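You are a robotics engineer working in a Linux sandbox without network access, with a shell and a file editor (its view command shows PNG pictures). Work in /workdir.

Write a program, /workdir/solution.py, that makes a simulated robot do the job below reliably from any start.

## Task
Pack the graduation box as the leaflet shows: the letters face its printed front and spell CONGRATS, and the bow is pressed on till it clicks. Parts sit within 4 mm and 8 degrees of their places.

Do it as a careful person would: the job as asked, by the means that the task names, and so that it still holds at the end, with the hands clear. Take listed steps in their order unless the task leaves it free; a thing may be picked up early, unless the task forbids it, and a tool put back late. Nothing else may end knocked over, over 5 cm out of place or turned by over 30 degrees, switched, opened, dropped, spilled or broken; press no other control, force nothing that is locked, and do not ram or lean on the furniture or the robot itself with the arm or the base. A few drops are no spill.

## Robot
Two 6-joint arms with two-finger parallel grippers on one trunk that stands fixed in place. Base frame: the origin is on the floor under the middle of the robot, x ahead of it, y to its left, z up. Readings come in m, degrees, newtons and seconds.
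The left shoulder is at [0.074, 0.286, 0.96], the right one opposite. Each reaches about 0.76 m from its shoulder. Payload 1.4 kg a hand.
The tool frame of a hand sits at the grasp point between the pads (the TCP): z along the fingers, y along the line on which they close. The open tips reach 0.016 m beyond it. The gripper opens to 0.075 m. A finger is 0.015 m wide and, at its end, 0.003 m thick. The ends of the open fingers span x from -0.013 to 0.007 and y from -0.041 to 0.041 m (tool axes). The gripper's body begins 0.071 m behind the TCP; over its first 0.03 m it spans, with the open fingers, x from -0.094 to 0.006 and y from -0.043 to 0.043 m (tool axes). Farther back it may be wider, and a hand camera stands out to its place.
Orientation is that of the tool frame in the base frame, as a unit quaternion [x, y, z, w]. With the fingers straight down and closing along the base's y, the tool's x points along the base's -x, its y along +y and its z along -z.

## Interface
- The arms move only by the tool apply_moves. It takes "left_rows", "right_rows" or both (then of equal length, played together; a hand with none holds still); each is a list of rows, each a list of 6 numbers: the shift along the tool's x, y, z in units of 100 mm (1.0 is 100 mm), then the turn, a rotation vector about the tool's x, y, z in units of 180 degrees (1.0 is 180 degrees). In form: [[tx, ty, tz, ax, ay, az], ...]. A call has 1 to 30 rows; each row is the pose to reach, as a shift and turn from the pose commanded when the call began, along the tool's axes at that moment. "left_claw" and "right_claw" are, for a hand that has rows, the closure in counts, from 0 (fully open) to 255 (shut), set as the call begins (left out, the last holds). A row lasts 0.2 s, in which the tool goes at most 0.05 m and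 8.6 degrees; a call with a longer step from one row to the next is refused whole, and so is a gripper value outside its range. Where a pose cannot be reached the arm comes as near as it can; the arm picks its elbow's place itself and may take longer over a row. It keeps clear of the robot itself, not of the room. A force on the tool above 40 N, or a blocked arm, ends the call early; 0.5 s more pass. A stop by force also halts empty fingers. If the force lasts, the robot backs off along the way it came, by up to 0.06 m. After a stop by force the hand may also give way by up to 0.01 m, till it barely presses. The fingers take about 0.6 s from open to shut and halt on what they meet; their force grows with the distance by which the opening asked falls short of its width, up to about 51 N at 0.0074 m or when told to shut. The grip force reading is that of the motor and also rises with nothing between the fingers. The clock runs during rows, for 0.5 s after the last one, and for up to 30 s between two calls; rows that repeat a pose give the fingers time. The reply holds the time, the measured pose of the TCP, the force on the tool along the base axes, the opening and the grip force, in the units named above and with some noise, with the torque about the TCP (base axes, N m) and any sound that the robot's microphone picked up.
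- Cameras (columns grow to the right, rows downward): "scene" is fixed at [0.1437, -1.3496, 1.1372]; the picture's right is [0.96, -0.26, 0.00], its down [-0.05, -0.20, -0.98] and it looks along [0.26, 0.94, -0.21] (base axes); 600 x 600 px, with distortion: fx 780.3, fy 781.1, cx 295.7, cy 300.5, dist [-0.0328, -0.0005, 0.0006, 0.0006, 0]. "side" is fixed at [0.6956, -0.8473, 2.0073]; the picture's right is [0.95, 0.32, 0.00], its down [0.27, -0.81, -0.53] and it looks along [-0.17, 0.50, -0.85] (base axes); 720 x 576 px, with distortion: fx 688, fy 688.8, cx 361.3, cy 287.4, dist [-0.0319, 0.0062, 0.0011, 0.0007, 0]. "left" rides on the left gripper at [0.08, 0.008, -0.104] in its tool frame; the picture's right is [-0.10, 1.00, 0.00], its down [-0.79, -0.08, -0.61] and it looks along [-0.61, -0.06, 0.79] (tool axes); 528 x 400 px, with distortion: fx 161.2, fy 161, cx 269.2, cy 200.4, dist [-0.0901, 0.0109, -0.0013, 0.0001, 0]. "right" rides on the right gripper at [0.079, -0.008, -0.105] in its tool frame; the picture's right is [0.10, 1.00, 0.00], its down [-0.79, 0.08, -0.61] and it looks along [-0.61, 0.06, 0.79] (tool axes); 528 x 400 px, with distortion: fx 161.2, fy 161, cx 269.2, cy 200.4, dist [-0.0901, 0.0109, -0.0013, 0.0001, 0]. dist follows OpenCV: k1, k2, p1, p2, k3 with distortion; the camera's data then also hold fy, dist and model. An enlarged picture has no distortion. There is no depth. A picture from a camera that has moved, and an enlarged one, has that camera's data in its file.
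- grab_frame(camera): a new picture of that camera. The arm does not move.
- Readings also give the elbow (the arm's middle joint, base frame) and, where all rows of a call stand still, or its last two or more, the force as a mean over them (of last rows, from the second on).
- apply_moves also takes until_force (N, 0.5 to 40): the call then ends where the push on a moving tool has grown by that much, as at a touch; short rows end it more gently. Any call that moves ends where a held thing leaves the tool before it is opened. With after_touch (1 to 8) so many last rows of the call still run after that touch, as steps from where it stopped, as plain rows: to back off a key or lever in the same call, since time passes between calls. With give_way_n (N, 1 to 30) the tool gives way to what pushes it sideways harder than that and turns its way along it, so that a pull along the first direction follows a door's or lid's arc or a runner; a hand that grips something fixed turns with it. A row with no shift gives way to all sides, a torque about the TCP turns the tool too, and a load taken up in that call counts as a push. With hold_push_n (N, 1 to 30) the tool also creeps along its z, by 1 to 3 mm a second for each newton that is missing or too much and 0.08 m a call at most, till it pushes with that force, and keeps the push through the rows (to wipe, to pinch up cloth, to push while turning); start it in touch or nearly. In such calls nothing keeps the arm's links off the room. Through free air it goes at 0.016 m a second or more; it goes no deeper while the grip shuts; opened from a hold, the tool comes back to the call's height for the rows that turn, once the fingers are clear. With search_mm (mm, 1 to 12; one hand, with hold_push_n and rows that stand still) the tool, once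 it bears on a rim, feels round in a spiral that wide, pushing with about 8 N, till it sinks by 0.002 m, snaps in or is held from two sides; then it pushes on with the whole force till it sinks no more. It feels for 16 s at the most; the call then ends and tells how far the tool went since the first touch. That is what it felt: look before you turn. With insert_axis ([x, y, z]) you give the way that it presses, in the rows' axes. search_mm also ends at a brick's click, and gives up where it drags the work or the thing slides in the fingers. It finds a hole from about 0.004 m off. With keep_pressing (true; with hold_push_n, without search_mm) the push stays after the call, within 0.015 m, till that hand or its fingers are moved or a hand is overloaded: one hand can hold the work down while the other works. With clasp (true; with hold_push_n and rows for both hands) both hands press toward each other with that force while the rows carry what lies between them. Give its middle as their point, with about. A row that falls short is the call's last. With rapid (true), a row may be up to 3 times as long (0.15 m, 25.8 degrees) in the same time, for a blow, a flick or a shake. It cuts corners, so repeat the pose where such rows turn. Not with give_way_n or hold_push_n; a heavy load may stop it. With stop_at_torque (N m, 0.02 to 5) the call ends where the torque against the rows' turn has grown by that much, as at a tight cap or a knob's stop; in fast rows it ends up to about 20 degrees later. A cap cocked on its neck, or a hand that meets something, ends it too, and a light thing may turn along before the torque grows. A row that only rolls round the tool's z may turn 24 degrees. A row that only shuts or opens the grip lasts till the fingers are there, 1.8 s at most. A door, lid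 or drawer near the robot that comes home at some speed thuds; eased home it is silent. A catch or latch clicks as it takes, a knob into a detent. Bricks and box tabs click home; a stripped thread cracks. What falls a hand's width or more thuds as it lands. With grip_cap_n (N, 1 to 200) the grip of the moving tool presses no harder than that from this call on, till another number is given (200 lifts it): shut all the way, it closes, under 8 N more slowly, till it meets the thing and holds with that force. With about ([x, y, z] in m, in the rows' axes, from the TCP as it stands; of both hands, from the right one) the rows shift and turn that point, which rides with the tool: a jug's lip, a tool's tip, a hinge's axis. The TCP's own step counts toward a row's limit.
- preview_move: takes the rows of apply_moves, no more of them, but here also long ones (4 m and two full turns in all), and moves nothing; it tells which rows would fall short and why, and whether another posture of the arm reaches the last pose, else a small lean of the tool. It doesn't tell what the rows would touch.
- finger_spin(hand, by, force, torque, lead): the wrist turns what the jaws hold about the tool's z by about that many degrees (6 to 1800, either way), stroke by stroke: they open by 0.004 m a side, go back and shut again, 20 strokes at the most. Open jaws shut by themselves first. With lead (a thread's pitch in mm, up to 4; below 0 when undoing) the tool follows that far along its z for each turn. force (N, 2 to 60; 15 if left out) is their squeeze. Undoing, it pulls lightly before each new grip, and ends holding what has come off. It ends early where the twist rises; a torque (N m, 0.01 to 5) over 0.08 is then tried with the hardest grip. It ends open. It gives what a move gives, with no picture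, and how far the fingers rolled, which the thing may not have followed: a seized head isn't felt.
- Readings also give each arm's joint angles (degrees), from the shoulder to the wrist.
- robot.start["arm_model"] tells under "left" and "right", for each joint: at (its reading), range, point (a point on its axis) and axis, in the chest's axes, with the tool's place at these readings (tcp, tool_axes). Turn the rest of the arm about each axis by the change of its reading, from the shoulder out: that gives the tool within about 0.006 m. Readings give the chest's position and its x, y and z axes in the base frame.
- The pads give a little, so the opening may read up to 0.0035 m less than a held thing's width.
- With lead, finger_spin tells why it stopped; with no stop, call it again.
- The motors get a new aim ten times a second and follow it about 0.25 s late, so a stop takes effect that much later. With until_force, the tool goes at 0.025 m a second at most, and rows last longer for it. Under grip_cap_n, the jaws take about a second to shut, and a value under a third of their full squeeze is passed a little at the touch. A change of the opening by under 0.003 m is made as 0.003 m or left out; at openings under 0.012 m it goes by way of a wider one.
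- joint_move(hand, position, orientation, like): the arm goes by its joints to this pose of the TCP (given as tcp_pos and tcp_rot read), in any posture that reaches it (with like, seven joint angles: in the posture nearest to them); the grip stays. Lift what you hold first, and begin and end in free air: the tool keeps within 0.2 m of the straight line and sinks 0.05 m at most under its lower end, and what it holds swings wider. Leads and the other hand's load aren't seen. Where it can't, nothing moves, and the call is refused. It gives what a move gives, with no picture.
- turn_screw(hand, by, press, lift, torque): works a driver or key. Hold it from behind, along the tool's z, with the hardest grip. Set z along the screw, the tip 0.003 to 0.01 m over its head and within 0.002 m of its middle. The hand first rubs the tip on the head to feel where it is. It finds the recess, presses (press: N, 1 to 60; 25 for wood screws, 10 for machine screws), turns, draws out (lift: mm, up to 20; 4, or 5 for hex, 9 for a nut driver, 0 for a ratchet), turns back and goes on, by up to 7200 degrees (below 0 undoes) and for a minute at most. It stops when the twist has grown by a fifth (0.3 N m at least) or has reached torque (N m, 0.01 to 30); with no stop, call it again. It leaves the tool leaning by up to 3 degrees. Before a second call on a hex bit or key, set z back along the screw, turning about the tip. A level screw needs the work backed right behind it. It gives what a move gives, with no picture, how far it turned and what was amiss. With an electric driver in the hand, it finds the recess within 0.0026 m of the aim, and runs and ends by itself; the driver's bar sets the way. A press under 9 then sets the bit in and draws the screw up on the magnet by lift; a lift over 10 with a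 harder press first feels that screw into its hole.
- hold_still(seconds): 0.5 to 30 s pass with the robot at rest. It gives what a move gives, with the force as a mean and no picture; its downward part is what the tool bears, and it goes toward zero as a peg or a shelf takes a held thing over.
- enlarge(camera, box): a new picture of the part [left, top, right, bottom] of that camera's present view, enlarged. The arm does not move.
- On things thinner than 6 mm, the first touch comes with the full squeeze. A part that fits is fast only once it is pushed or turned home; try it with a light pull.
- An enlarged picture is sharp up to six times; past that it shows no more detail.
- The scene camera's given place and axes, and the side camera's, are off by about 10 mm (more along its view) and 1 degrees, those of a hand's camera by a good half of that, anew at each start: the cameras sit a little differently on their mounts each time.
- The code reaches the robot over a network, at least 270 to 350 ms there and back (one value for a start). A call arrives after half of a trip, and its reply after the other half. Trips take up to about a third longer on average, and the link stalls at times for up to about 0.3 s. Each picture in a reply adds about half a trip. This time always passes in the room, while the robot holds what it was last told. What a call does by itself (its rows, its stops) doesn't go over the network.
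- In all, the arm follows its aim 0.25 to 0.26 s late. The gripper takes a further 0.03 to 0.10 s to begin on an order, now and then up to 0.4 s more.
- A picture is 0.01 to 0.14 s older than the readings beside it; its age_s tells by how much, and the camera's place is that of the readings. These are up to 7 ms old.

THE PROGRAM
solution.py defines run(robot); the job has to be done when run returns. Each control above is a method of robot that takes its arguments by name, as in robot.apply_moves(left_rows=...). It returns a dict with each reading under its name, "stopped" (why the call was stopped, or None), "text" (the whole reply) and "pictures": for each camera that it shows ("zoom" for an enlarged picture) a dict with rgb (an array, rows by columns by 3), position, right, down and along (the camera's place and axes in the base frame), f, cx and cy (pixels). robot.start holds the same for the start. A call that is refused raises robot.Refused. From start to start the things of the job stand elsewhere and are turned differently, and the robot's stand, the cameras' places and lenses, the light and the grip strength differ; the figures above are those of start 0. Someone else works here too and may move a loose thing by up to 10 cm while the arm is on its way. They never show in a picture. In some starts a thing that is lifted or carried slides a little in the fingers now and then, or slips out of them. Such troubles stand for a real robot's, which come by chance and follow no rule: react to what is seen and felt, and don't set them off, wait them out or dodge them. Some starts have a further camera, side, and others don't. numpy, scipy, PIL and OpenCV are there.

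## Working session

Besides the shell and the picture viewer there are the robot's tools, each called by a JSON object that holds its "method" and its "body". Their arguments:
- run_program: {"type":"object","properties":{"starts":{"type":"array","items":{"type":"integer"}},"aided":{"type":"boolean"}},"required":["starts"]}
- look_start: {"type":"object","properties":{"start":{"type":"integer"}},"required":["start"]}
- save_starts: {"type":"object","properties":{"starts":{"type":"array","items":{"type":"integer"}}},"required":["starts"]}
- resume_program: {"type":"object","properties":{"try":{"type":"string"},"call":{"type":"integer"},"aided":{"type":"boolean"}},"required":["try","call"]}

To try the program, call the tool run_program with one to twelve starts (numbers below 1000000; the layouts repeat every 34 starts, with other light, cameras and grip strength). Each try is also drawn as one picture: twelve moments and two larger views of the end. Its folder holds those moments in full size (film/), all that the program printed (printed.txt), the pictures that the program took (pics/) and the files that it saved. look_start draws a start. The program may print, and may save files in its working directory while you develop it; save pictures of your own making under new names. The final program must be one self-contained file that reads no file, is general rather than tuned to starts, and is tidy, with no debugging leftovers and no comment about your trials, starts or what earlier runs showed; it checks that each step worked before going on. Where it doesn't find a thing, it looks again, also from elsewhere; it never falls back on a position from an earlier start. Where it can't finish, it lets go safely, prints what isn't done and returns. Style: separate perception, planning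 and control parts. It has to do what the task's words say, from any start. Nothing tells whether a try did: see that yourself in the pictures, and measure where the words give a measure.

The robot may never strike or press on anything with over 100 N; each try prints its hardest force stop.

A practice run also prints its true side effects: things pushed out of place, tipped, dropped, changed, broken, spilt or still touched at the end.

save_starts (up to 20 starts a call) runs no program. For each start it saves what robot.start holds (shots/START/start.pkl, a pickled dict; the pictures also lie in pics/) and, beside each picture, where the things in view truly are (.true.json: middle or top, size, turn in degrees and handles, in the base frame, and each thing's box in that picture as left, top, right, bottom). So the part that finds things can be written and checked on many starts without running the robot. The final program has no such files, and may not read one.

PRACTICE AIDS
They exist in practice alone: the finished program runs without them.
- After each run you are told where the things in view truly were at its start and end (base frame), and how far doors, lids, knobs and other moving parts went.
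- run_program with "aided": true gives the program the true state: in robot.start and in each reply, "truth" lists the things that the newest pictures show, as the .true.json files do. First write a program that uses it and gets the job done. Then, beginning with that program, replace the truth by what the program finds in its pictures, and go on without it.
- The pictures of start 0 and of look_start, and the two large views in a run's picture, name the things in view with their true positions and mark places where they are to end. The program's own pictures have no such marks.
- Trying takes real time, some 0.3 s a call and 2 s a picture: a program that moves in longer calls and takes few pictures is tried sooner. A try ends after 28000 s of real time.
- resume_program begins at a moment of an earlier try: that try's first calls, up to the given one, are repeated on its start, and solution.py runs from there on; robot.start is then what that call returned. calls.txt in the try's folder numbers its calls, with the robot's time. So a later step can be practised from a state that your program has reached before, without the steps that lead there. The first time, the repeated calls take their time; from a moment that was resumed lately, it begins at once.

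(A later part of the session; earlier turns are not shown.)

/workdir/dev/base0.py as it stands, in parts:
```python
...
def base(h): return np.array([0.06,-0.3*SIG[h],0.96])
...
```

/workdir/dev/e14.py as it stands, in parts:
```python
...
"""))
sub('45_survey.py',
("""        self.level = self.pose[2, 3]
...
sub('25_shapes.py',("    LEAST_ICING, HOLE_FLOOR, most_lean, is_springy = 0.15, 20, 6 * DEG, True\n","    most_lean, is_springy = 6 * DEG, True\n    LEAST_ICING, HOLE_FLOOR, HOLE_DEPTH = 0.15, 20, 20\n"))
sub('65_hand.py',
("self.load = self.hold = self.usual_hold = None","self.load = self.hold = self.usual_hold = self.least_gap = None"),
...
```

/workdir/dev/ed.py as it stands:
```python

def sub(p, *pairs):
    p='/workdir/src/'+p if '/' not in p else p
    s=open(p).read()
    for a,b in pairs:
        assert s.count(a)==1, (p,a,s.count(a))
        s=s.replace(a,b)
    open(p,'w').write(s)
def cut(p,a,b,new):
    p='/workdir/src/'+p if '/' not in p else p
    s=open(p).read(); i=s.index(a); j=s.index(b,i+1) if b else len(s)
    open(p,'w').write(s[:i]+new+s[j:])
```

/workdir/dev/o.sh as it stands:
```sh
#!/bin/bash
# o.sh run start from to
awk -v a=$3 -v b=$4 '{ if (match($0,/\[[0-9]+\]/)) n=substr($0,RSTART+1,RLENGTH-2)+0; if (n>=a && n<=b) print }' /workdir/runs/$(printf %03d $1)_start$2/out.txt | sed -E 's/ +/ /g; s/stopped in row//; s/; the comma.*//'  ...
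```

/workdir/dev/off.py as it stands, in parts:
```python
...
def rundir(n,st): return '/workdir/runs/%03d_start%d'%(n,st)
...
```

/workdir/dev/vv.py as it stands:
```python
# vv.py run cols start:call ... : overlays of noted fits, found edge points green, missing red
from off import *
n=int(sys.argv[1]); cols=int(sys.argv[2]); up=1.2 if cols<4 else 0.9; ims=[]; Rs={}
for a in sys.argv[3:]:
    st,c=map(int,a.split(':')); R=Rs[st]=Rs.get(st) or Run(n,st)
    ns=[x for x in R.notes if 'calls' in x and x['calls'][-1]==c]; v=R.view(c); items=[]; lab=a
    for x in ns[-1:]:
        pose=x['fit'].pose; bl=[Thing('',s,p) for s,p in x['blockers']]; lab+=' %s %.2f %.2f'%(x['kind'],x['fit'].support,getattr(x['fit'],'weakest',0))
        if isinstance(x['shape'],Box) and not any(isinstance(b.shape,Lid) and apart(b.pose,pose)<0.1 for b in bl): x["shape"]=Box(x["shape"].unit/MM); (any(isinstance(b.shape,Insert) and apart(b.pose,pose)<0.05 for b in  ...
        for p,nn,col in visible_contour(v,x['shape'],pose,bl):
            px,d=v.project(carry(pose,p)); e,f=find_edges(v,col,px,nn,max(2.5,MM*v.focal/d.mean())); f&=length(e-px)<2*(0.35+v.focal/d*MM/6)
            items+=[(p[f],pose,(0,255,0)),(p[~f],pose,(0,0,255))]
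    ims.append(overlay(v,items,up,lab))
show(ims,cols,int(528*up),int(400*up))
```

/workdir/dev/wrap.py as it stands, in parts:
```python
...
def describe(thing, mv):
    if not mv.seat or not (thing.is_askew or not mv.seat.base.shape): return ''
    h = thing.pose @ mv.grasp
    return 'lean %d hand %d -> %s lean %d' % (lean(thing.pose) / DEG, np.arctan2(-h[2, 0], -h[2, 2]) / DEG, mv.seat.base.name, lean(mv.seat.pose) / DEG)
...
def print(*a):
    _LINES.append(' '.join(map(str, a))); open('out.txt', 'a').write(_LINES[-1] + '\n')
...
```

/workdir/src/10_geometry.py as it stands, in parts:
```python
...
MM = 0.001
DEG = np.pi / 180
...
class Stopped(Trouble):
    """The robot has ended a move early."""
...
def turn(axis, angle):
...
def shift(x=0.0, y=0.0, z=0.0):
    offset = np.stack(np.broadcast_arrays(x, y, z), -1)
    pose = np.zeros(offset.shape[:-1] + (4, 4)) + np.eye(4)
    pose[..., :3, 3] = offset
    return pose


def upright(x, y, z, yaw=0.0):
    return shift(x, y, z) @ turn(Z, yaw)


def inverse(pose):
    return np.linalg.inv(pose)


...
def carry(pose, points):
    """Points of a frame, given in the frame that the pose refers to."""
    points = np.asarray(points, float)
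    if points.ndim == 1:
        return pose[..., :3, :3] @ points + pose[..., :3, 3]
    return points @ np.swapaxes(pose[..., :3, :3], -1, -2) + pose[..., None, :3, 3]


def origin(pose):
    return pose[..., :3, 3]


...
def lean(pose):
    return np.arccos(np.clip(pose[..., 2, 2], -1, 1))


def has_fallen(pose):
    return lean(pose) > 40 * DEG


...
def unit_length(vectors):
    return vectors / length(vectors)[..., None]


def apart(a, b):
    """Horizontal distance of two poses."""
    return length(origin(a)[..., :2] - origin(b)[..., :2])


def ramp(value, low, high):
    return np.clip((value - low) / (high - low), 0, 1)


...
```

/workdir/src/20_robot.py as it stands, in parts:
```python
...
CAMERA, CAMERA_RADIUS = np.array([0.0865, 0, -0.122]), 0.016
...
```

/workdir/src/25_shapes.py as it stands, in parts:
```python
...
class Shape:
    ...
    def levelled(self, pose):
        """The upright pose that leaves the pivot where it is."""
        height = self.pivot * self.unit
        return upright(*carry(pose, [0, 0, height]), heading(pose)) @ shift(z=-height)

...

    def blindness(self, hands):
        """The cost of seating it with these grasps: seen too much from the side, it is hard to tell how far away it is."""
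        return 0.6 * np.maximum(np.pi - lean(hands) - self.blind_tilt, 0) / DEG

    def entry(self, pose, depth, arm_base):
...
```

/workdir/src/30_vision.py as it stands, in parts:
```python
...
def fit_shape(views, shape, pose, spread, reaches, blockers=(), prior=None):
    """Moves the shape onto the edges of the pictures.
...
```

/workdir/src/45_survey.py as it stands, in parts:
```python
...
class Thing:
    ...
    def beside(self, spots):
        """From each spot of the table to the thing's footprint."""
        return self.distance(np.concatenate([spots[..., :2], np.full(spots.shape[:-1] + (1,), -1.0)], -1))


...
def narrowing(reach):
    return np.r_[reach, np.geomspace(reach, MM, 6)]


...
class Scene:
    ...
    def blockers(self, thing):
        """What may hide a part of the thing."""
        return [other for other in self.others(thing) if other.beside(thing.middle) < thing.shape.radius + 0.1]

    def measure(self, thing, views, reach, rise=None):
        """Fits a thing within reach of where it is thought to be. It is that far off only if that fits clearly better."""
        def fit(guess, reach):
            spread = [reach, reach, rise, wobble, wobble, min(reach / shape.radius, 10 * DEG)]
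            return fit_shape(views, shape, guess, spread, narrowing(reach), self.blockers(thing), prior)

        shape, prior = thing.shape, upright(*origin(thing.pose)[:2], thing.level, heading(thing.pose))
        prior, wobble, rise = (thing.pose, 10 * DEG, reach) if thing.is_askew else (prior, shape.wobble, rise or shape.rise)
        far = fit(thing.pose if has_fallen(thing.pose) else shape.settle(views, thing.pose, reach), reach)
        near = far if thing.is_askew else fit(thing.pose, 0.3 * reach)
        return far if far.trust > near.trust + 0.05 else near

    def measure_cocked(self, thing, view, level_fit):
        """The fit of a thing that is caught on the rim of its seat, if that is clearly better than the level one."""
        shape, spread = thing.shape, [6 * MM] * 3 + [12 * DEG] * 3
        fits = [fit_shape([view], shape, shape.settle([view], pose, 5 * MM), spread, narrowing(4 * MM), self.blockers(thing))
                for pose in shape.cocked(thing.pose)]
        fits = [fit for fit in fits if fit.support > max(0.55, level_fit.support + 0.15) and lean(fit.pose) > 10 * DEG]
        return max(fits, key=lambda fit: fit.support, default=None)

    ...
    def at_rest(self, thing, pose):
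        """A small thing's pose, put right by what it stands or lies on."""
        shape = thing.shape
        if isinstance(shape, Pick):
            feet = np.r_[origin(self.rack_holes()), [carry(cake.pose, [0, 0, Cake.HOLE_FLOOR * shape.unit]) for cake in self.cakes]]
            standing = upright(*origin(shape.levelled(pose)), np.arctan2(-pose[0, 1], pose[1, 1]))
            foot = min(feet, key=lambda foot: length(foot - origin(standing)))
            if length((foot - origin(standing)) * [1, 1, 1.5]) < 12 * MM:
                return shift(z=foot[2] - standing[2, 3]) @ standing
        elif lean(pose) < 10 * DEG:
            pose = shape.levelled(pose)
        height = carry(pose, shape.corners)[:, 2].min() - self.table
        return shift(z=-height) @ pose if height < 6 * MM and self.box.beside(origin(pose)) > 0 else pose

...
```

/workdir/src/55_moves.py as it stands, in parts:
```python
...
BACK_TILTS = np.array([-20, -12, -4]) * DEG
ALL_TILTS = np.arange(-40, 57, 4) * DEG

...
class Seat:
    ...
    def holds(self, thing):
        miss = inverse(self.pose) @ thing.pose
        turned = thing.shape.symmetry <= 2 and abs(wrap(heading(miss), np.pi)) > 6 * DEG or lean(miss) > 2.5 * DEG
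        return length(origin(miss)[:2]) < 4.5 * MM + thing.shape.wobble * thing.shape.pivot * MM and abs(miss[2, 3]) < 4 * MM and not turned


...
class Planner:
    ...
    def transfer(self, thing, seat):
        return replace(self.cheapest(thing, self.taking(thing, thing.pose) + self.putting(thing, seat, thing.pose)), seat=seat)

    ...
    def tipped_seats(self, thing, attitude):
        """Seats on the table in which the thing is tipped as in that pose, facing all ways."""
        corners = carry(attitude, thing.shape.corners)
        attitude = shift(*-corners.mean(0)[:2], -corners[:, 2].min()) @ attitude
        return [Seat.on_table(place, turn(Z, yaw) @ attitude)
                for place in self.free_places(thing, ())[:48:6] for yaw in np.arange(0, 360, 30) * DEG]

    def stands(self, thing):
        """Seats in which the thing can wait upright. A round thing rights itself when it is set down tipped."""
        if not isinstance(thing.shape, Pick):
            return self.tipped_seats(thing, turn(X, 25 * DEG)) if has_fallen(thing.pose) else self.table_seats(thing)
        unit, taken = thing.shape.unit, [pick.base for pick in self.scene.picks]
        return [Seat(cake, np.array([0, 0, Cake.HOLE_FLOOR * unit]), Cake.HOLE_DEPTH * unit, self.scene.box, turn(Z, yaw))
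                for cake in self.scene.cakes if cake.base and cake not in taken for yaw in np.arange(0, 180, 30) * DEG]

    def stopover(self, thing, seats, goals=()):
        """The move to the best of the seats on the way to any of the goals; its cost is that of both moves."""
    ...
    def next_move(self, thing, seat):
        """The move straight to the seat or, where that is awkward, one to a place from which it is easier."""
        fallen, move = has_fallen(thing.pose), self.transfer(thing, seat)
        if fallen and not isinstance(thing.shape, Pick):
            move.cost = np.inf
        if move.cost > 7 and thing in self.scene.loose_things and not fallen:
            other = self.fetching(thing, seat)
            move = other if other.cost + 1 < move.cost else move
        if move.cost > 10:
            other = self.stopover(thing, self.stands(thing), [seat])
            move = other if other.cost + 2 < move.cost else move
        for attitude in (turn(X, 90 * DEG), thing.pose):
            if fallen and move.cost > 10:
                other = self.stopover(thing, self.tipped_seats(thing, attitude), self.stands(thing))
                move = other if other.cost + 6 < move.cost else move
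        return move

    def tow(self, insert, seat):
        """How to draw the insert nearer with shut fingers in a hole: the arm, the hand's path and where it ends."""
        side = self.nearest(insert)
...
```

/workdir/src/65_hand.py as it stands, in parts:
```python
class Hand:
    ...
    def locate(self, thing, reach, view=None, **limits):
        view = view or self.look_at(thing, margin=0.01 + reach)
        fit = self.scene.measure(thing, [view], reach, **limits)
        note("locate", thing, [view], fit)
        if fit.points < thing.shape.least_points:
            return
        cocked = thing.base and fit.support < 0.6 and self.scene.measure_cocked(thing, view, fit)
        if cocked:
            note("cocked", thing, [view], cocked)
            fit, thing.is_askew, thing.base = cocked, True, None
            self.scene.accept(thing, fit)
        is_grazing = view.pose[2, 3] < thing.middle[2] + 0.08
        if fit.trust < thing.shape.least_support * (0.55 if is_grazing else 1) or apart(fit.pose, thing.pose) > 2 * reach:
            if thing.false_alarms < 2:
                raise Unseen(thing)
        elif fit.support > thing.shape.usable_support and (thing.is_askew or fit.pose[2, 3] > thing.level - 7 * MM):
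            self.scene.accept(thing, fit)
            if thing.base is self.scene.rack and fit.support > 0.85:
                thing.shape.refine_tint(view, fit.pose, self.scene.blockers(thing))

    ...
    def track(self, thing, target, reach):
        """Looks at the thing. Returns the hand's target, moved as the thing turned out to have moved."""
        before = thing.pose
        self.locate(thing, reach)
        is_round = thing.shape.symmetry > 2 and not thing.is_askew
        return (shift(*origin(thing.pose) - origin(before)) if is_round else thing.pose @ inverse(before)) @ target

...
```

```bash
cd /workdir/dev; ls ../runs | grep -E '^07[2-4]'|tr '\n' ' '; for s in 77 81; do echo; echo START $s; grep -nE 'DROP|^== pick|result  pick|LOST pick' ../runs/074_start$s/out.txt | sed -E 's/ +/ /g' | cut -c1-90 | tail -16; done
```

```text
072_start35 072_start37 072_start43 072_start45 072_start47 072_start48 072_start73 072_start76 073_start120 073_start34 073_start36 073_start38 073_start40 073_start44 073_start49 073_start50 073_start75 073_start80 073_start85 073_start87 074_start38 074_start44 074_start69 074_start71 074_start75 074_start77 074_start81 074_start82 
START 77
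263:== pick C right tilt 99 cost 23.9 lean 88 hand 16 -> table lean 90
278:[617] result pick C 540.8 3.1 -18.6 yaw 57.3 False
279:== pick C right tilt 46 cost 22.2 lean 88 hand 52 -> lemon cake lean 0
321:[670] LOST pick C
341:[716] result pick C 201.3 -26.5 22.4 yaw 36.6 False
357:[747] result pick C 201.3 -26.5 22.4 yaw 36.6 False
358:== pick C right tilt 99 cost 30.1 lean 110 hand 36 -> table lean 90
360:[754] LOST pick C
363:== pick C right tilt 87 cost 12.4 lean 67 hand 20 -> table lean 67
381:[791] result pick C 535.7 -43.9 -21.4 yaw 4.4 False
382:== pick C right tilt 29 cost 11.7 lean 69 hand -40 -> red velvet cake lean 0
385:[797] LOST pick C
388:== pick C right tilt 91 cost 26.3 lean 88 hand 27 -> table lean 90
403:[828] result pick C 534.5 -41.3 -16.4 yaw 85.9 False
404:== pick C right tilt 52 cost 23.9 lean 90 hand -40 -> chocolate cake lean 0
412:== pick C right tilt 50 cost 26.2 lean 90 hand -39 -> red velvet cake lean 0

START 81
313:== pick G right tilt 12 cost 0.8 
337:[682] result pick G -0.2 0.6 -0.1 yaw -0.2 True
338:== pick R right tilt 12 cost 1.4 
362:[714] result pick R -0.1 -1.2 0.2 yaw 0.1 True
363:== pick A right tilt 8 cost 0.9 
387:[746] result pick A 0.9 0.0 -0.1 yaw 0.1 True
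388:== pick S right tilt 4 cost 0.3 
394:[762] DROP pick S go None
395:[762] LOST pick S
398:== pick S right tilt 4 cost 0.4 
422:[801] result pick S -0.2 -0.1 0.1 yaw 0.4 True
423:== pick T right tilt 4 cost 0.3 
429:[817] DROP pick T go None
430:[817] LOST pick T
433:== pick T left tilt 38 cost 28.8 lean 89 hand 52 -> lemon cake lean 0
435:== pick T right tilt 50 cost 19.2 lean 90 hand -39 -> lemon cake lean 0
```

```bash
cd /workdir/dev; ./o.sh 74 81 817 1200 140 | cut -c1-140 | head -40; echo; ./o.sh 74 77 828 1200 140 | head -30; cat ../runs/074_start81/printed.txt | tail -c 300; sed -n '/^def route/,$p' ../src/55_moves.py
```

```text
[817] DROP pick T go None
[817] LOST pick T
[824] seen pick T ['0.99/80/89', '0.68/38/127', '0.00/23/90', '0.00/33/90'] None
[825] again pick T sup 0.92 n 111 d -1.0 2.4 0.7 | -2.3 7.8 -5.5
== pick T left tilt 38 cost 28.8 lean 89 hand 52 -> lemon cake lean 0
[832] locate pick T sup 0.71 n 154 d 18.4 -14.6 -0.8 | -14.9 -19.8 36.2
== pick T right tilt 50 cost 19.2 lean 90 hand -39 -> lemon cake lean 0
[842] locate pick T sup 0.65 n 100 d -4.3 -0.8 -0.1 | -0.7 4.2 -1.0
[844] locate pick T sup 0.60 n 146 d 1.3 5.7 -16.7 | 30.5 -8.1 -0.4
[846] down pick T err -1.9 -0.8 0.2 | -0.1 0.4 -0.2 gap 38.7 grip 0.0 F 0.9 -1.6 0.4 J3 149
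[848] locate pick T sup 0.73 n 162 d -0.7 2.5 -7.6 | 5.2 3.3 0.4
[850] locate pick T sup 0.57 n 140 d -1.0 13.4 -8.7 | 29.4 -3.7 -4.8
[852] down pick T err 0.7 0.7 8.5 | 0.5 -0.2 -0.4 gap 38.1 grip 0.0 F -1.1 -2.5 24.0 J3 148
[854] locate pick T sup 0.43 n 128 d 3.8 1.3 11.6 | -52.9 1.9 5.3

[828] locate pick C sup 0.97 n 209 d 0.1 -0.3 0.7 | -0.0 1.5 0.1 | truth -4.7 21.1 2.1 yaw 88.9
[828] result pick C 534.5 -41.3 -16.4 yaw 85.9 False
== pick C right tilt 52 cost 23.9 lean 90 hand -40 -> chocolate cake lean 0
[832] locate pick C sup 1.00 n 138 d 1.4 0.5 -2.1 | -1.5 2.9 -0.3 | truth -3.4 21.5 0.2 yaw 85.7
[834] locate pick C sup 0.97 n 172 d 0.1 0.5 1.6 | 1.5 2.5 -0.1 | truth -3.3 22.1 1.7 yaw 83.1
[836] down pick C err 4.3 -1.9 5.7 | -0.2 -0.8 -0.1 gap 38.6 grip 0.1 F -2.6 1.2 2.3 J3 68
[838] locate pick C sup 0.96 n 179 d 0.1 -0.6 0.2 | 0.4 2.6 -0.2 | truth -3.2 21.5 1.8 yaw 80.2
[840] locate pick C sup 0.95 n 167 d 0.1 1.2 0.9 | -0.3 -0.4 -0.2 | truth -3.2 22.7 2.8 yaw 80.5
[842] down pick C err 0.3 0.1 6.7 | 0.4 0.4 -0.0 gap 38.3 grip 0.1 F -5.6 1.7 5.6 J3 66
[844] locate pick C sup 0.92 n 178 d -0.1 -2.3 -1.6 | -0.0 -8.2 0.2 | truth -3.3 20.4 1.2 yaw 89.0
== pick C right tilt 50 cost 26.2 lean 90 hand -39 -> red velvet cake lean 0
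[849] locate pick C sup 0.95 n 132 d -1.8 2.0 -8.8 | -13.2 1.3 -0.3 | truth -2.1 22.5 -6.7 yaw 87.5
[851] locate pick C sup 0.99 n 180 d -0.7 0.9 8.9 | 11.1 -0.8 -0.0 | truth -2.8 23.3 1.4 yaw 88.1
[853] down pick C err 3.7 -0.9 1.4 | -0.2 -0.9 -0.1 gap 38.8 grip 0.1 F -3.1 1.5 1.0 J3 56
[855] locate pick C sup 0.99 n 174 d -0.6 -1.4 0.9 | 1.6 2.8 0.1 | truth -3.4 21.9 2.2 yaw 85.5
[856] gripped pick C err 4.0 1.1 1.5 | -1.4 -3.8 -0.5 gap 27.7 grip 13.8 F -2.2 1.0 0.3 J3 56
[862] hold pick C sup 0.96 n 126 d -1.4 -0.7 -0.9 | -1.2 2.7 0.0 | truth -0.8 0.0 -2.2 yaw 86.0
[863] locate box sup 0.17 n 92 d -9.4 -21.6 -0.2 | -0.1 -0.0 16.8 | truth -78.8 113.2 -1.0 yaw -50.2
[863] LOST box
[871] again box sup 0.16 n 255 d 8.9 -3.5 2.3 | -0.1 -0.0 1.9 | truth 14.9 -8.5 1.4 yaw -83.1
[872] again box sup 0.28 n 233 d 1.1 -9.5 -0.1 | -0.3 -0.6 4.9 | truth 6.6 -68.2 -0.9 yaw -89.1
[873] again box sup 0.22 n 229 d 6.9 -5.9 2.6 | -0.1 0.2 -4.7 | truth 79.1 28.2 1.7 yaw 0.3
[877] again box sup 0.40 n 274 d 3.4 -1.9 2.4 | 0.0 -0.2 3.1 | truth 9.3 -6.9 1.5 yaw -84.9
[878] again box sup 0.38 n 208 d 1.5 -1.4 6.3 | 0.3 -0.3 -1.2 | truth 16.2 -45.6 5.5 yaw -77.2
[879] again box sup 0.28 n 241 d 4.2 -2.7 3.8 | -0.2 -0.2 -1.7 | truth 28.0 28.5 3.0 yaw -77.7
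[883] again box sup 0.18 n 244 d 7.6 -6.9 0.4 | -0.3 -0.0 0.4 | truth 16.6 -8.7 -0.5 yaw -84.6
[884] again box sup 0.22 n 258 d 8.4 -4.3 -1.0 | -0.1 -0.0 -1.7 | truth 83.4 26.8 -1.9 yaw 0.3
[885] again box sup 0.12 n 202 d 1.5 3.8 2.5 | -0.1 -0.1 -5.8 | truth 28.4 -34.1 1.6 yaw -66.8
[889] again box sup 0.40 n 269 d 10.4 -2.5 2.3 | -0.0 -0.2 3.1 | truth 16.3 -7.4 1.4 yaw -81.9
[890] again box sup 0.35 n 220 d -4.5 6.3 4.3 | -0.1 -0.3 -3.8 | truth 28.2 -28.6 3.4 yaw -73.8
drop lemon  0; [173] lost lemon cake; drop chocol 0; [444] lost chocolate cake; drop pick O 2; [550] lost pick O; drop pick N 6; [605] lost pick N; drop pick S None; [762] lost pick S; drop pick T None; [817] lost pick T; TROUBLE the pick T is out of reach
def route(scene, model, first, last, gap, load=None):
    """The way up and the way across, high without a load, and with one as low as is safe and over the table."""
    centres, radii = hand_balls(gap)
    if load:
        centres = np.r_[centres, carry(inverse(first) @ load.pose, load.shape.footprint)]
        radii = np.r_[radii, np.full(len(centres) - len(radii), 5 * MM + 0.15 * load.shape.radius)]
    bends = np.clip(model.backward(np.array([first, last]))[:, 2], 30 * DEG, 45 * DEG)
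    lowest, ways = max(first[2, 3], last[2, 3], 0 if load else scene.table + 0.135), []
    for height in lowest + np.arange(0, 0.17, 0.015):
        up, down = (within_reach(model, blend(end, shift(z=height - end[2, 3]) @ end), bend) for end, bend in zip((first, last), bends))
        for dip in (0, 0.06, 0.12):
            across = within_reach(model, swing(model, up[-1], down[-1], dip), np.linspace(*bends, 32)[:, None])
            points = carry(across, centres)
            room = min((thing.distance(points) - radii).min() - thing.shape.berth for thing in scene.others(load))
            if load:
                inside = depth_in(scene.outline, origin(across)[:, :2])
                room = min(room, inside.min() - min(inside[0], inside[-1], 0.1) + 5 * MM)
            if room > 0:
                return up, across
            ways.append((room, up, across))
    return max(ways, key=lambda way: way[0])[1:]
```

```bash
cd /workdir/dev; python3 vv.py 74 4 77:862 77:863 77:871 77:877 81:825 81:832 81:842 81:844
```

```text
(no output)
```

View /workdir/dev/g.png

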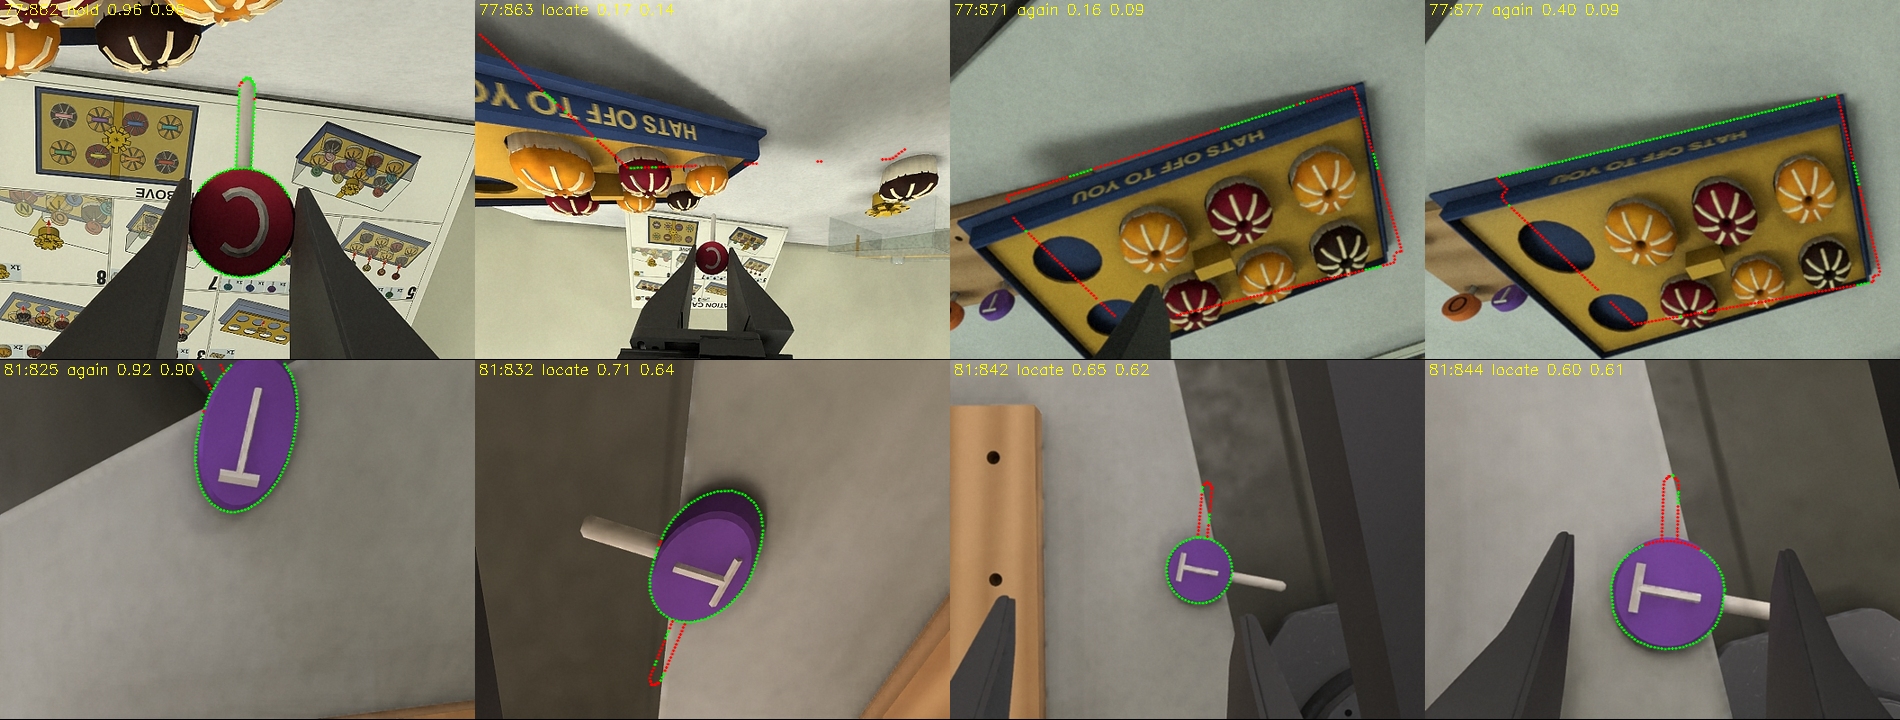

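```bash
cd /workdir/dev; for s in 44 75; do echo; echo START $s; awk '/DROP pick/{buf=""} {buf=buf "\n" $0} END{print buf}' ../runs/074_start$s/out.txt | grep -vE 'hover|miss|down|seated' | sed -E 's/ +/ /g' | cut -c1-125 | head -34; done; grep -n "def patches" -A32 ../src/30_vision.py; grep -n "def search_spots" -A14 ../src/*.py; grep -nE "^(PAD|TIP|FINGER|CAMERA)" ../src/20_robot.py
```

```text
START 44

[846] DROP pick T go None
[846] LOST pick T
[853] seen pick T ['0.84/103/96', '0.95/62/30', '0.70/100/93', '0.50/78/78'] None
[854] again pick T sup 1.00 n 68 d 0.8 -1.1 1.0 | -1.4 -2.5 0.3
== pick T right tilt 4 cost 0.4 
[857] locate pick T sup 0.97 n 64 d 0.1 0.5 0.2 | 0.1 -2.6 0.3
[859] locate pick T sup 1.00 n 119 d 0.7 2.4 1.1 | 5.1 -3.5 0.1
[863] locate pick T sup 1.00 n 153 d 1.8 3.1 -0.1 | 5.3 -3.3 -0.1
[864] gripped pick T err -0.1 1.4 0.9 | 0.2 -0.4 0.1 gap 28.1 grip 14.5 F -1.7 -0.3 -0.1 J3 89
[869] hold pick T sup 1.00 n 117 d 1.5 3.0 -0.4 | 4.2 -1.6 0.2
[870] locate box sup 0.99 n 209 d -2.2 -0.5 0.8 | -0.0 0.2 0.0 | truth -5.1 -0.5 6.5 yaw -89.6
[871] locate lemon cake sup 0.78 n 276 d -0.7 0.1 -0.3 | 0.1 -0.3 0.5 | truth -5.3 -0.9 6.0 yaw 22.1
[874] hold pick T sup 0.98 n 122 d 0.1 0.2 -0.2 | 0.3 0.0 -0.0
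[875] locate box sup 0.97 n 211 d -0.1 -0.2 0.7 | -0.1 0.2 -0.0 | truth -5.2 -0.7 7.2 yaw -89.6
[876] locate lemon cake sup 0.74 n 271 d -0.1 0.1 -0.2 | -0.1 -0.2 -0.0 | truth -5.4 -1.0 6.5 yaw 22.1
[879] hold pick T sup 0.99 n 100 d -0.0 0.1 1.0 | 0.1 -1.3 0.1
[879] locate lemon cake sup 0.72 n 141 d -1.0 -0.6 -0.0 | -0.0 -0.3 -0.0 | truth -5.4 -0.6 6.5 yaw 22.1
[882] hold pick T sup 1.00 n 86 d 0.1 -0.1 0.5 | -0.2 -0.8 -0.1
[882] locate lemon cake sup 0.77 n 121 d 0.2 -0.2 -0.2 | 0.1 -0.4 -0.2 | truth -5.3 -0.9 6.3 yaw 21.9
[885] locate pick T sup 1.00 n 114 d -0.0 -1.9 0.5 | 0.2 -3.7 -0.0
[885] result pick T 1.5 -1.9 0.4 yaw 0.2 True
== chocolate cake right tilt 4 cost 0.6 
[889] locate chocolate sup 0.90 n 258 d 0.6 0.3 0.5 | -0.0 -0.3 0.0 | truth -5.7 -0.5 8.9 yaw -22.0
[891] locate chocolate sup 0.88 n 269 d -0.4 -0.4 -1.3 | -0.1 -0.3 -0.0 | truth -6.1 -0.9 7.6 yaw -22.1
[895] locate chocolate sup 0.85 n 252 d -0.5 -0.6 -0.3 | -0.1 -0.0 0.1 | truth -6.5 -1.5 7.3 yaw -22.0
 [896] STOPPED ['stopped in row 2 (right hand): the held thing left the tool; the comma']
[900] gripped chocolate err 0.1 2.1 -1.0 | 0.1 -0.0 0.2 gap 42.0 grip 0.5 F -0.6 1.2 0.6 J3 93
[905] hold chocolate sup 0.80 n 186 d 0.4 0.3 -0.3 | 0.3 -0.7 -0.2 | truth -3.7 -0.3 6.1 yaw 22.3
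[906] locate box sup 0.99 n 150 d 1.4 0.1 -0.6 | -0.0 0.1 -0.0 | truth -3.8 -0.7 6.5 yaw -89.6
[909] hold chocolate sup 0.85 n 186 d 0.2 0.4 -0.4 | 0.3 -0.4 -0.0 | truth -4.5 -0.4 5.7 yaw -22.2
[910] locate box sup 0.98 n 150 d -0.8 -0.4 -0.4 | 0.0 0.1 -0.0 | truth -4.5 -1.1 6.1 yaw -89.6
[913] hold chocolate sup 0.90 n 186 d 0.3 0.6 -0.4 | 0.5 -0.5 -0.1 | truth -3.6 -0.6 5.4 yaw 22.3
[916] locate chocolate sup 0.84 n 276 d 0.2 -1.4 0.9 | 0.2 0.0 -0.1 | truth -4.1 -1.9 6.5 yaw 22.2

START 75

[891] DROP pick T rise None
[891] LOST pick T
[898] seen pick T ['0.93/72/86', '0.94/69/87', '0.88/69/89', '0.50/56/44'] None
[899] again pick T sup 0.85 n 86 d -1.1 -0.7 -0.9 | -1.3 -1.2 -0.1
== pick T right tilt 80 cost 20.5 lean 86 hand 11 -> table lean 86
[902] locate pick T sup 0.81 n 115 d -0.2 -3.2 -6.3 | -17.8 -3.8 -2.6
[904] locate pick T sup 0.96 n 164 d -0.5 2.6 8.0 | 20.5 0.3 -0.0
[908] locate pick T sup 0.98 n 161 d 0.1 0.1 -0.7 | 0.4 0.1 -0.1
[909] gripped pick T err 0.2 1.0 2.1 | -0.4 -0.0 0.5 gap 26.6 grip 14.9 F 0.3 -0.7 0.2 J3 77
[913] hold pick T sup 1.00 n 95 d 0.3 0.0 -0.3 | 0.6 1.4 0.4
[916] hold pick T sup 1.00 n 93 d 0.1 0.3 -0.3 | 0.6 1.4 0.9
[919] hold pick T sup 0.99 n 96 d 0.6 -0.2 0.1 | 0.6 0.5 0.1
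[922] locate pick T sup 0.92 n 182 d 0.2 -0.7 0.6 | 0.5 -1.1 -0.8
[922] result pick T -275.5 113.4 -19.9 yaw 5.4 False
== pick T right tilt 82 cost 21.1 lean 88 hand 8 -> table lean 90
[926] locate pick T sup 0.93 n 140 d -0.2 -0.0 -0.6 | -3.9 0.7 0.6
[928] locate pick T sup 0.94 n 179 d -0.9 0.6 3.2 | 6.0 -3.3 1.3
[932] locate pick T sup 0.96 n 192 d 0.3 -0.0 -1.2 | 0.5 0.5 0.2
[933] gripped pick T err -2.3 0.0 1.8 | -0.6 -0.1 -0.2 gap 26.8 grip 8.5 F -1.5 -1.3 2.4 J3 81
[937] hold pick T sup 0.95 n 111 d 0.4 -0.2 -0.5 | -0.8 1.0 -0.1
[940] hold pick T sup 0.93 n 109 d 0.3 -0.1 -0.5 | -0.8 1.1 -0.0
[943] hold pick T sup 0.99 n 114 d 0.5 -0.3 0.6 | -0.5 -1.1 -0.5
[946] locate pick T sup 0.94 n 177 d -0.2 0.4 0.9 | 0.4 -0.5 0.1
[946] result pick T -274.9 113.7 -17.8 yaw 3.9 False
== pick T right tilt 81 cost 21.1 lean 92 hand 12 -> table lean 90
[950] locate pick T sup 0.93 n 145 d 0.2 -0.8 -1.8 | -3.5 3.1 -1.0
[952] locate pick T sup 0.93 n 182 d -0.4 0.4 2.1 | 3.2 -3.0 1.1
[956] locate pick T sup 0.95 n 190 d 0.1 0.1 -1.2 | 0.6 0.9 0.2
[957] gripped pick T err -1.8 -1.4 1.6 | -0.6 -0.6 -0.0 gap 26.6 grip 15.9 F 0.2 0.3 2.2 J3 83
[961] hold pick T sup 0.98 n 108 d 0.3 -0.1 -0.7 | -0.9 0.8 -0.3
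[964] hold pick T sup 0.94 n 109 d 0.1 0.1 -0.6 | -0.9 0.9 -0.1
[967] hold pick T sup 1.00 n 112 d 0.6 -0.2 0.2 | -0.5 -1.1 -0.4
[970] locate pick T sup 0.92 n 179 d -0.2 -0.1 0.6 | 0.1 -0.5 -0.1
279:def patches(views, tint, radius, table, allowed, count=4):
280-    """The points at which all views show a patch of that colour and radius best."""
281-    heights, scores = table + np.arange(4, 115, 10) * MM, []
282-    distance = np.hypot(*np.mgrid[-15:16, -15:16]) * PLAN_CELL / radius
283-    inside, ring = distance < 0.9, (distance > 1.2) & (distance < 1.7)
284-    kernel = (inside / inside.sum() - 0.7 * ring / ring.sum()).astype(np.float32)
285-    for height in heights:
286-        pixels = [view.project(lattice(PLAN_X, PLAN_Y, [height]))[0].reshape(len(PLAN_X), -1, 2) for view in views]
287-        plans = [view.shows(spots) * np.exp(sample(view.colour(tint), spots)) for view, spots in zip(views, pixels)]
288-        scores.append(np.min([cv2.filter2D(plan, -1, kernel) for plan in plans], 0))
289-    score, points, found = np.stack(scores, -1).ravel(), lattice(PLAN_X, PLAN_Y, heights), []
290-    points = points[np.argsort(-score)[:20000]]
291-    points = points[allowed(points)]
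292-    while len(points) and len(found) < count:
293-        found.append(points[0])
294-        points = points[length((points - points[0]) * [1, 1, 0.2]) > 2 * radius]
295-    return found
296-
297-
298-class Eye:
299-    """The camera on one hand."""
300-
301-    WIDE = (100, 20, 440, 277)
302-    FINGERS = (180, 150, 360, 286)
303-
304-    def __init__(self, robot, arm):
305-        self.robot, self.arm = robot, arm
306-        first = robot.start["pictures"][arm.side]
307-        self.lens = first["f"], np.array([first["cx"], first["cy"]]), first["dist"]
308-        self.size = np.array(first["rgb"].shape[1::-1])
309-        self.mount = inverse(arm.reading) @ self.stated_pose(first)
310-        arm.model.mount = arm.model.camera_in_hand = self.mount
311-        self.tints, self.level = [], 180.0
../src/50_planning.py:43:def search_spots(thing):
../src/50_planning.py-44-    """Where to look for a lost thing: where it should be, along the way that it was carried, and round both ends."""
../src/50_planning.py-45-    way, spots = [point[:2] for point in [origin(thing.pose)] + thing.trail], []
../src/50_planning.py-46-    for spot in way + [end + offset for end in way[:2] for offset in SEARCH]:
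../src/50_planning.py-47-        if all(length(spot - other) > 0.08 for other in spots):
../src/50_planning.py-48-            spots.append(spot)
../src/50_planning.py-49-    return spots
../src/50_planning.py-50-
../src/50_planning.py-51-
../src/50_planning.py-52-def overview_pose(model, target, distance=0.38):
../src/50_planning.py-53-    """The pose from which the target is seen best: steeply, clear of the fingers, from about that far."""
../src/50_planning.py-54-    radius, height, tilt = lattice(np.arange(0.26, 0.56, 0.02), np.arange(0.17, 0.38, 0.02), np.arange(-10, 41, 4) * DEG).T
../src/50_planning.py-55-    azimuth = model.azimuth(target)
../src/50_planning.py-56-    points = np.c_[model.base[:2] + radius[:, None] * [np.cos(azimuth), np.sin(azimuth)], target[2] + height]
../src/50_planning.py-57-    poses = tool_pose(points, azimuth, tilt)
15:PAD, TIP = np.array([[-2.5, 0, 9.5], [6, 0, 16]]) * MM
16:CAMERA, CAMERA_RADIUS = np.array([0.0865, 0, -0.122]), 0.016
19:FINGER = np.array([[16, 6, -5, 0, 2.8], [14, 6, -7.3, 0, 3.2], [8, 6, -12.5, 0, 4.25], [0, 6, -19.5, 0.1, 5.7],
```

```bash
cd /workdir/dev; sed -n '/^class Rack(/,/^class RackedPicks/p' ../src/25_shapes.py | head -24; sed -n '/^def hand_balls/,/^class /p' ../src/20_robot.py; sed -n 19,22p ../src/20_robot.py; sed -n '/^class Bow/,/^class /p' ../src/25_shapes.py; cat plan.py | head -30
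```

```text
class Rack(Shape):
    colour = plan_colour = "not table"
    plan_height, least_score = 12, 0.45
    COLUMNS = [(0, 0, 102, 43, 0, 20)]
    HOLES, FLOOR = lattice([-76.5, -25.5, 25.5, 76.5], [-27.5, 27.5]), 5

    def build(self):
        return [block(102, 43, 0, 20)]

    def pattern(self, x, y):
        edge = np.maximum(np.abs(x) - 102, np.abs(y) - 43)
        return (edge > -14) & (edge < -2), (edge > 14) & (edge < 26)


class RackedPicks(Rack):
def hand_balls(gap):
    """The fingers without their very tips, the gripper's body and the camera, as centres and radii."""
    fingers = [lattice(np.linspace(back, front, 3), np.array([-1, 1]) * (gap / 2 + outer), [z])
               for z, back, front, _, outer in FINGER[2:]]
    centres = np.concatenate(fingers + [lattice([0.006, -0.044, -0.094], [-0.043, 0, 0.043], [-0.065, -0.1]),
                                        CAMERA + lattice([0], [-0.008, 0.008], [0])])
    return centres, np.r_[np.zeros(len(centres) - 2), CAMERA_RADIUS, CAMERA_RADIUS]


def tool_pose(point, azimuth, tilt):
    """The hand with level jaws and its fingers swung from straight down towards the azimuth."""
    point = np.asarray(point, float)
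    return upright(point[..., 0], point[..., 1], point[..., 2], azimuth) @ turn(Y, np.pi - np.asarray(tilt))


def gravity_load(joints):
    """Torque of the arm's own weight on the shoulder and the elbow."""
    forearm = joints[..., 1] + joints[..., 2]
    elbow = 1.48 * np.sin(forearm + joints[..., 3]) + 4.76 * np.sin(forearm) - 1.34 * np.cos(forearm)
    return np.stack([elbow + 8.0 * np.sin(joints[..., 1]), elbow], -1)


class Kinematics:
FINGER = np.array([[16, 6, -5, 0, 2.8], [14, 6, -7.3, 0, 3.2], [8, 6, -12.5, 0, 4.25], [0, 6, -19.5, 0.1, 5.7],
                   [-10, 6, -28.4, 0.8, 7.35], [-25, 6.4, -41.5, 1.7, 13.3], [-42, 6.4, -59.2, 2.9, 20.6]]) * MM


class Bow(Shape):
    colour, plan_colour = "ribbon", "not table"
    plan_height, plan_yaws, least_score, least_support = 27, [0.0], 0.25, 0.4
    symmetry, grip = 24, Grip([(0, 0, 0, 0)], 20, 6, 47.2, 4)
    is_springy, patch = True, (21, 22)
    COLUMNS = [(0, 0, 0, 0, 24.5, 33)]
    LOOP = np.array([[2, 22], [14.3, 21.2], [19.9, 22.8], [23.8, 24.9], [24.9, 26.9], [23.1, 28.3], [18.7, 28.6], [12.9, 27.8]])
    LOOPS = turn(Z, np.arange(9) * 40 * DEG)

    def build(self):
        loop = np.r_[np.insert(self.LOOP, 1, -4, 1), np.insert(self.LOOP, 1, 4, 1)]
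        return [lathe((16.8, 0), (16.8, 22)), *carry(self.LOOPS, loop), lathe((10, 22), (16, 31), (15, 33))]

    def contour(self, view, pose):
        return [(*silhouette(view, pose, self.solids[:-1], self.solids[-1:]), self.colour)]

    def settle(self, views, pose, reach=12 * MM):
        tips = carry(self.LOOPS, lattice([20, 23], [-2.5, 2.5], [27])).reshape(-1, 3) * self.unit
        gaps = carry(self.LOOPS, [[21, 7.6, 26], [24, 8.7, 26], [28, -2, 26], [28, 2, 26]]).reshape(-1, 3) * self.unit
        return climb(lambda poses: contrast(views, self.colour, tips, gaps, poses), pose, reach, 1.5 * MM, 20 * DEG, 8 * DEG)


class Rack(Shape):
from off import *
def draw(S,hands=(),label=''):
    im=np.full((520,900,3),255,np.uint8); P=lambda p: np.c_[450-np.atleast_2d(p)[:,1]*600,600-np.atleast_2d(p)[:,0]*600].astype(np.int32)
    cv2.polylines(im,[P(S.outline)],True,(200,200,200))
    for t in S.things:
        col=tuple(int(min(255,220*c)) for c in t.shape.tint[::-1]) if t.shape.tint else (0,0,0)
        cv2.polylines(im,[P(carry(t.pose,t.shape.footprint[1:]))],True,col,2 if t.shape.tint else 1)
    for y in (.3,-.3): cv2.circle(im,tuple(P(np.array([.06,y]))[0]),int(.72*600),(200,200,255))
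    for h in hands:
        for q in P(carry(h,hand_balls(.06)[0])): cv2.circle(im,tuple(q),2,(255,0,0),-1)
    cv2.putText(im,label,(5,20),0,.6,(0,0,0)); return im
def last(n,st,k=-1): return undump(sorted(glob.glob(rundir(n,st)+'/job*.pkl'),key=lambda f:int(f.split('job')[-1][:-4]))[k])
```

```bash
cd /workdir/dev; cp -r ../src ../src_bak_087; python3 - <<'E'
from ed import *
sub('25_shapes.py',
('''    def blindness(self, hands):
        """From straight above, the disc hides the stick."""
        return super().blindness(hands) + 12 * ramp(unit_length(carry(hands, CAMERA) - origin(hands))[..., 2], 0.9, 0.96)
''','''    def spun(self, pose):
        """Poses with the disc as it is and the stick pointing all other ways."""
        middle = shift(z=self.MIDDLE * self.unit)
        return pose @ middle @ turn(Y, np.arange(10, 360, 10) * DEG) @ inverse(middle)

    def laid_flat(self, pose):
        """The nearest pose in which it lies on its face."""
        middle = shift(z=self.MIDDLE * self.unit)
        return upright(*origin(pose @ middle), np.arctan2(pose[0, 2], -pose[1, 2])) @ turn(X, 90 * DEG) @ inverse(middle)

    def blindness(self, hands):
        """From straight above, the disc hides the stick, and a finger hides it if it points to that side."""
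        from_above = ramp(unit_length(carry(hands, CAMERA) - origin(hands))[..., 2], 0.9, 0.96)
        return super().blindness(hands) + 30 * from_above ** 2 + 60 * np.abs(hands[..., 2, 1])
'''))
sub('45_survey.py',
('''        shape, prior = thing.shape, upright(''','''        if isinstance(thing.shape, Pick) and has_fallen(thing.pose):
            return self.measure_lying(thing, views, reach)
        shape, prior = thing.shape, upright('''),
('''    def measure_cocked(self''','''    def measure_lying(self, pick, views, reach):
        """Fits a fallen pick. Its stick points another way than thought only if that fits clearly better."""
        def fit(pose, reach):
            return fit_shape(views, shape, pose, spread, narrowing(reach), self.blockers(pick))

        shape, is_flat = pick.shape, abs(pick.pose[2, 1]) > np.cos(8 * DEG)
        spread = [reach, shape.rise, reach, DEG, 15 * DEG, DEG] if is_flat else [reach] * 3 + [10 * DEG] * 3
        first = fit(shape.laid_flat(pick.pose) if is_flat else pick.pose, reach)
        spun = max((fit(pose, 4 * MM) for pose in shape.spun(first.pose)), key=lambda found: found.evidence)
        return spun if spun.evidence > first.evidence + 0.1 * first.points else first

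    def measure_cocked(self'''),
('''                return shift(z=foot[2] - standing[2, 3]) @ standing
''','''                return shift(z=foot[2] - standing[2, 3]) @ standing
            surfaces = self.table + np.array([0, self.rack.shape.height * (self.rack.beside(origin(standing)) < 0)])
            if abs(pose[2, 1]) > np.cos(25 * DEG) and np.abs(shape.laid_flat(pose)[2, 3] - 3 * MM - surfaces).min() < 6 * MM:
                pose = shape.laid_flat(pose)
'''))
sub('65_hand.py',
('''        if fit.trust < thing.shape.least_support * (0.55 if is_grazing else 1) or apart(fit.pose, thing.pose) > 2 * reach:''',
'''        offset = apart(thing.shape.levelled(fit.pose), thing.shape.levelled(thing.pose))
        if fit.trust < thing.shape.least_support * (0.55 if is_grazing else 1) or offset > 2 * reach:'''),
('''        is_round = thing.shape.symmetry > 2 and not thing.is_askew
''','''        if thing.is_askew and lean(inverse(before) @ thing.pose) > 25 * DEG:
            raise Stopped(f"the {thing.name} lies another way")
        is_round = thing.shape.symmetry > 2 and not thing.is_askew
'''))
sub('55_moves.py',
('ALL_TILTS = np.arange(-40, 57, 4)','ALL_TILTS = np.arange(-36, 57, 4)'),
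('''        for attitude in (turn(X, 90 * DEG), thing.pose):
            if fallen and move.cost > 10:
                other = self.stopover(thing, self.tipped_seats(thing, attitude), self.stands(thing))
                move = other if other.cost + 6 < move.cost else move
        return move
''','''        if fallen and move.cost > 10:
            other = min((self.stopover(thing, self.tipped_seats(thing, attitude), self.stands(thing))
                         for attitude in (turn(X, 90 * DEG), thing.pose)), key=lambda other: other.cost)
            straight_up = np.min([self.transfer(thing, stand).cost for stand in self.stands(thing)], initial=move.cost)
            move = other if other.cost + 4 < straight_up or not np.isfinite(move.cost) else move
        return move
'''))
E
cat > t1.py <<'E'
from plan import *
rng=np.random.default_rng(0)
for st in (63,65,66,70,72,74,90):
  fs=sorted(glob.glob(rundir(82,st)+'/job*.pkl'),key=lambda f:int(f.split('job')[-1][:-4]))
  J=[j for j in map(undump,fs) if len(j.cakes)==8 and any(p.base is j.scene.rack for p in j.scene.picks)]
  for job in (J[0],J[-1]):
    sc=job.scene; P=job.planner; i=[k for k,p in enumerate(sc.picks) if p.base is sc.rack and job.cakes[k] not in [q.base for q in sc.picks]][0]; p=sc.picks[i]
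    seat=job.seat(job.cakes[i],0,0,20,20); p.base=None; p.is_askew=True
    p.pose=upright(*carry(sc.rack.pose,[*carry(inverse(sc.rack.pose),origin(p.pose))[:2]*[1,.3],24*p.shape.unit]),rng.random()*6.28)@turn(X,90*DEG)@shift(z=-.037)
    print(st,p.name,end=': ')
    for k in range(5):
        t0=time.time(); m=P.next_move(p,seat)
        if not np.isfinite(m.cost): print('INF',end=''); break
        print('%s %.0f %s (%.0fs)'%(m.side[0],m.cost,describe(p,m).replace('lean','l'),time.time()-t0),end=' | ')
        p.pose=m.seat.pose; p.is_askew=has_fallen(p.pose); p.base=m.seat.base if m.seat.base.shape else None
        if seat.holds(p): break
    print()
E
python3 t1.py
```

```text
63 pick O: r 24 l 90 hand 16 -> table l 90 (7s) | r 22 l 90 hand -35 -> lemon cake l 0 (7s) | 
63 pick T: r 22 l 90 hand -35 -> lemon cake l 0 (4s) | 
65 pick O: r 25 l 90 hand -35 -> lemon cake l 0 (8s) | 
65 pick A: r 23 l 90 hand -35 -> red velvet cake l 0 (5s) | 
66 pick C: r 27 l 90 hand 20 -> table l 90 (6s) | r 24 l 90 hand -35 -> chocolate cake l 0 (6s) | 
66 pick A: r 27 l 90 hand 8 -> table l 90 (4s) | r 24 l 90 hand -35 -> red velvet cake l 0 (3s) | 
70 pick C: r 28 l 90 hand 4 -> table l 90 (7s) | r 24 l 90 hand -35 -> chocolate cake l 0 (6s) | 
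70 pick R: r 25 l 90 hand 0 -> table l 90 (3s) | r 23 l 90 hand -35 -> lemon cake l 0 (3s) | 
72 pick O: r 24 l 90 hand 0 -> table l 90 (7s) | r 23 l 90 hand -35 -> lemon cake l 0 (6s) | 
72 pick S: r 23 l 90 hand 0 -> table l 90 (4s) | r 23 l 90 hand -35 -> chocolate cake l 0 (4s) | 
74 pick O: r 24 l 90 hand 0 -> table l 90 (7s) | r 23 l 90 hand -35 -> lemon cake l 0 (7s) | 
74 pick S: r 24 l 90 hand -35 -> chocolate cake l 0 (4s) | 
90 pick O: r 26 l 90 hand 16 -> table l 90 (6s) | r 27 l 90 hand -35 -> lemon cake l 0 (5s) | 
90 pick S: r 24 l 90 hand -35 -> chocolate cake l 0 (3s) | 
```

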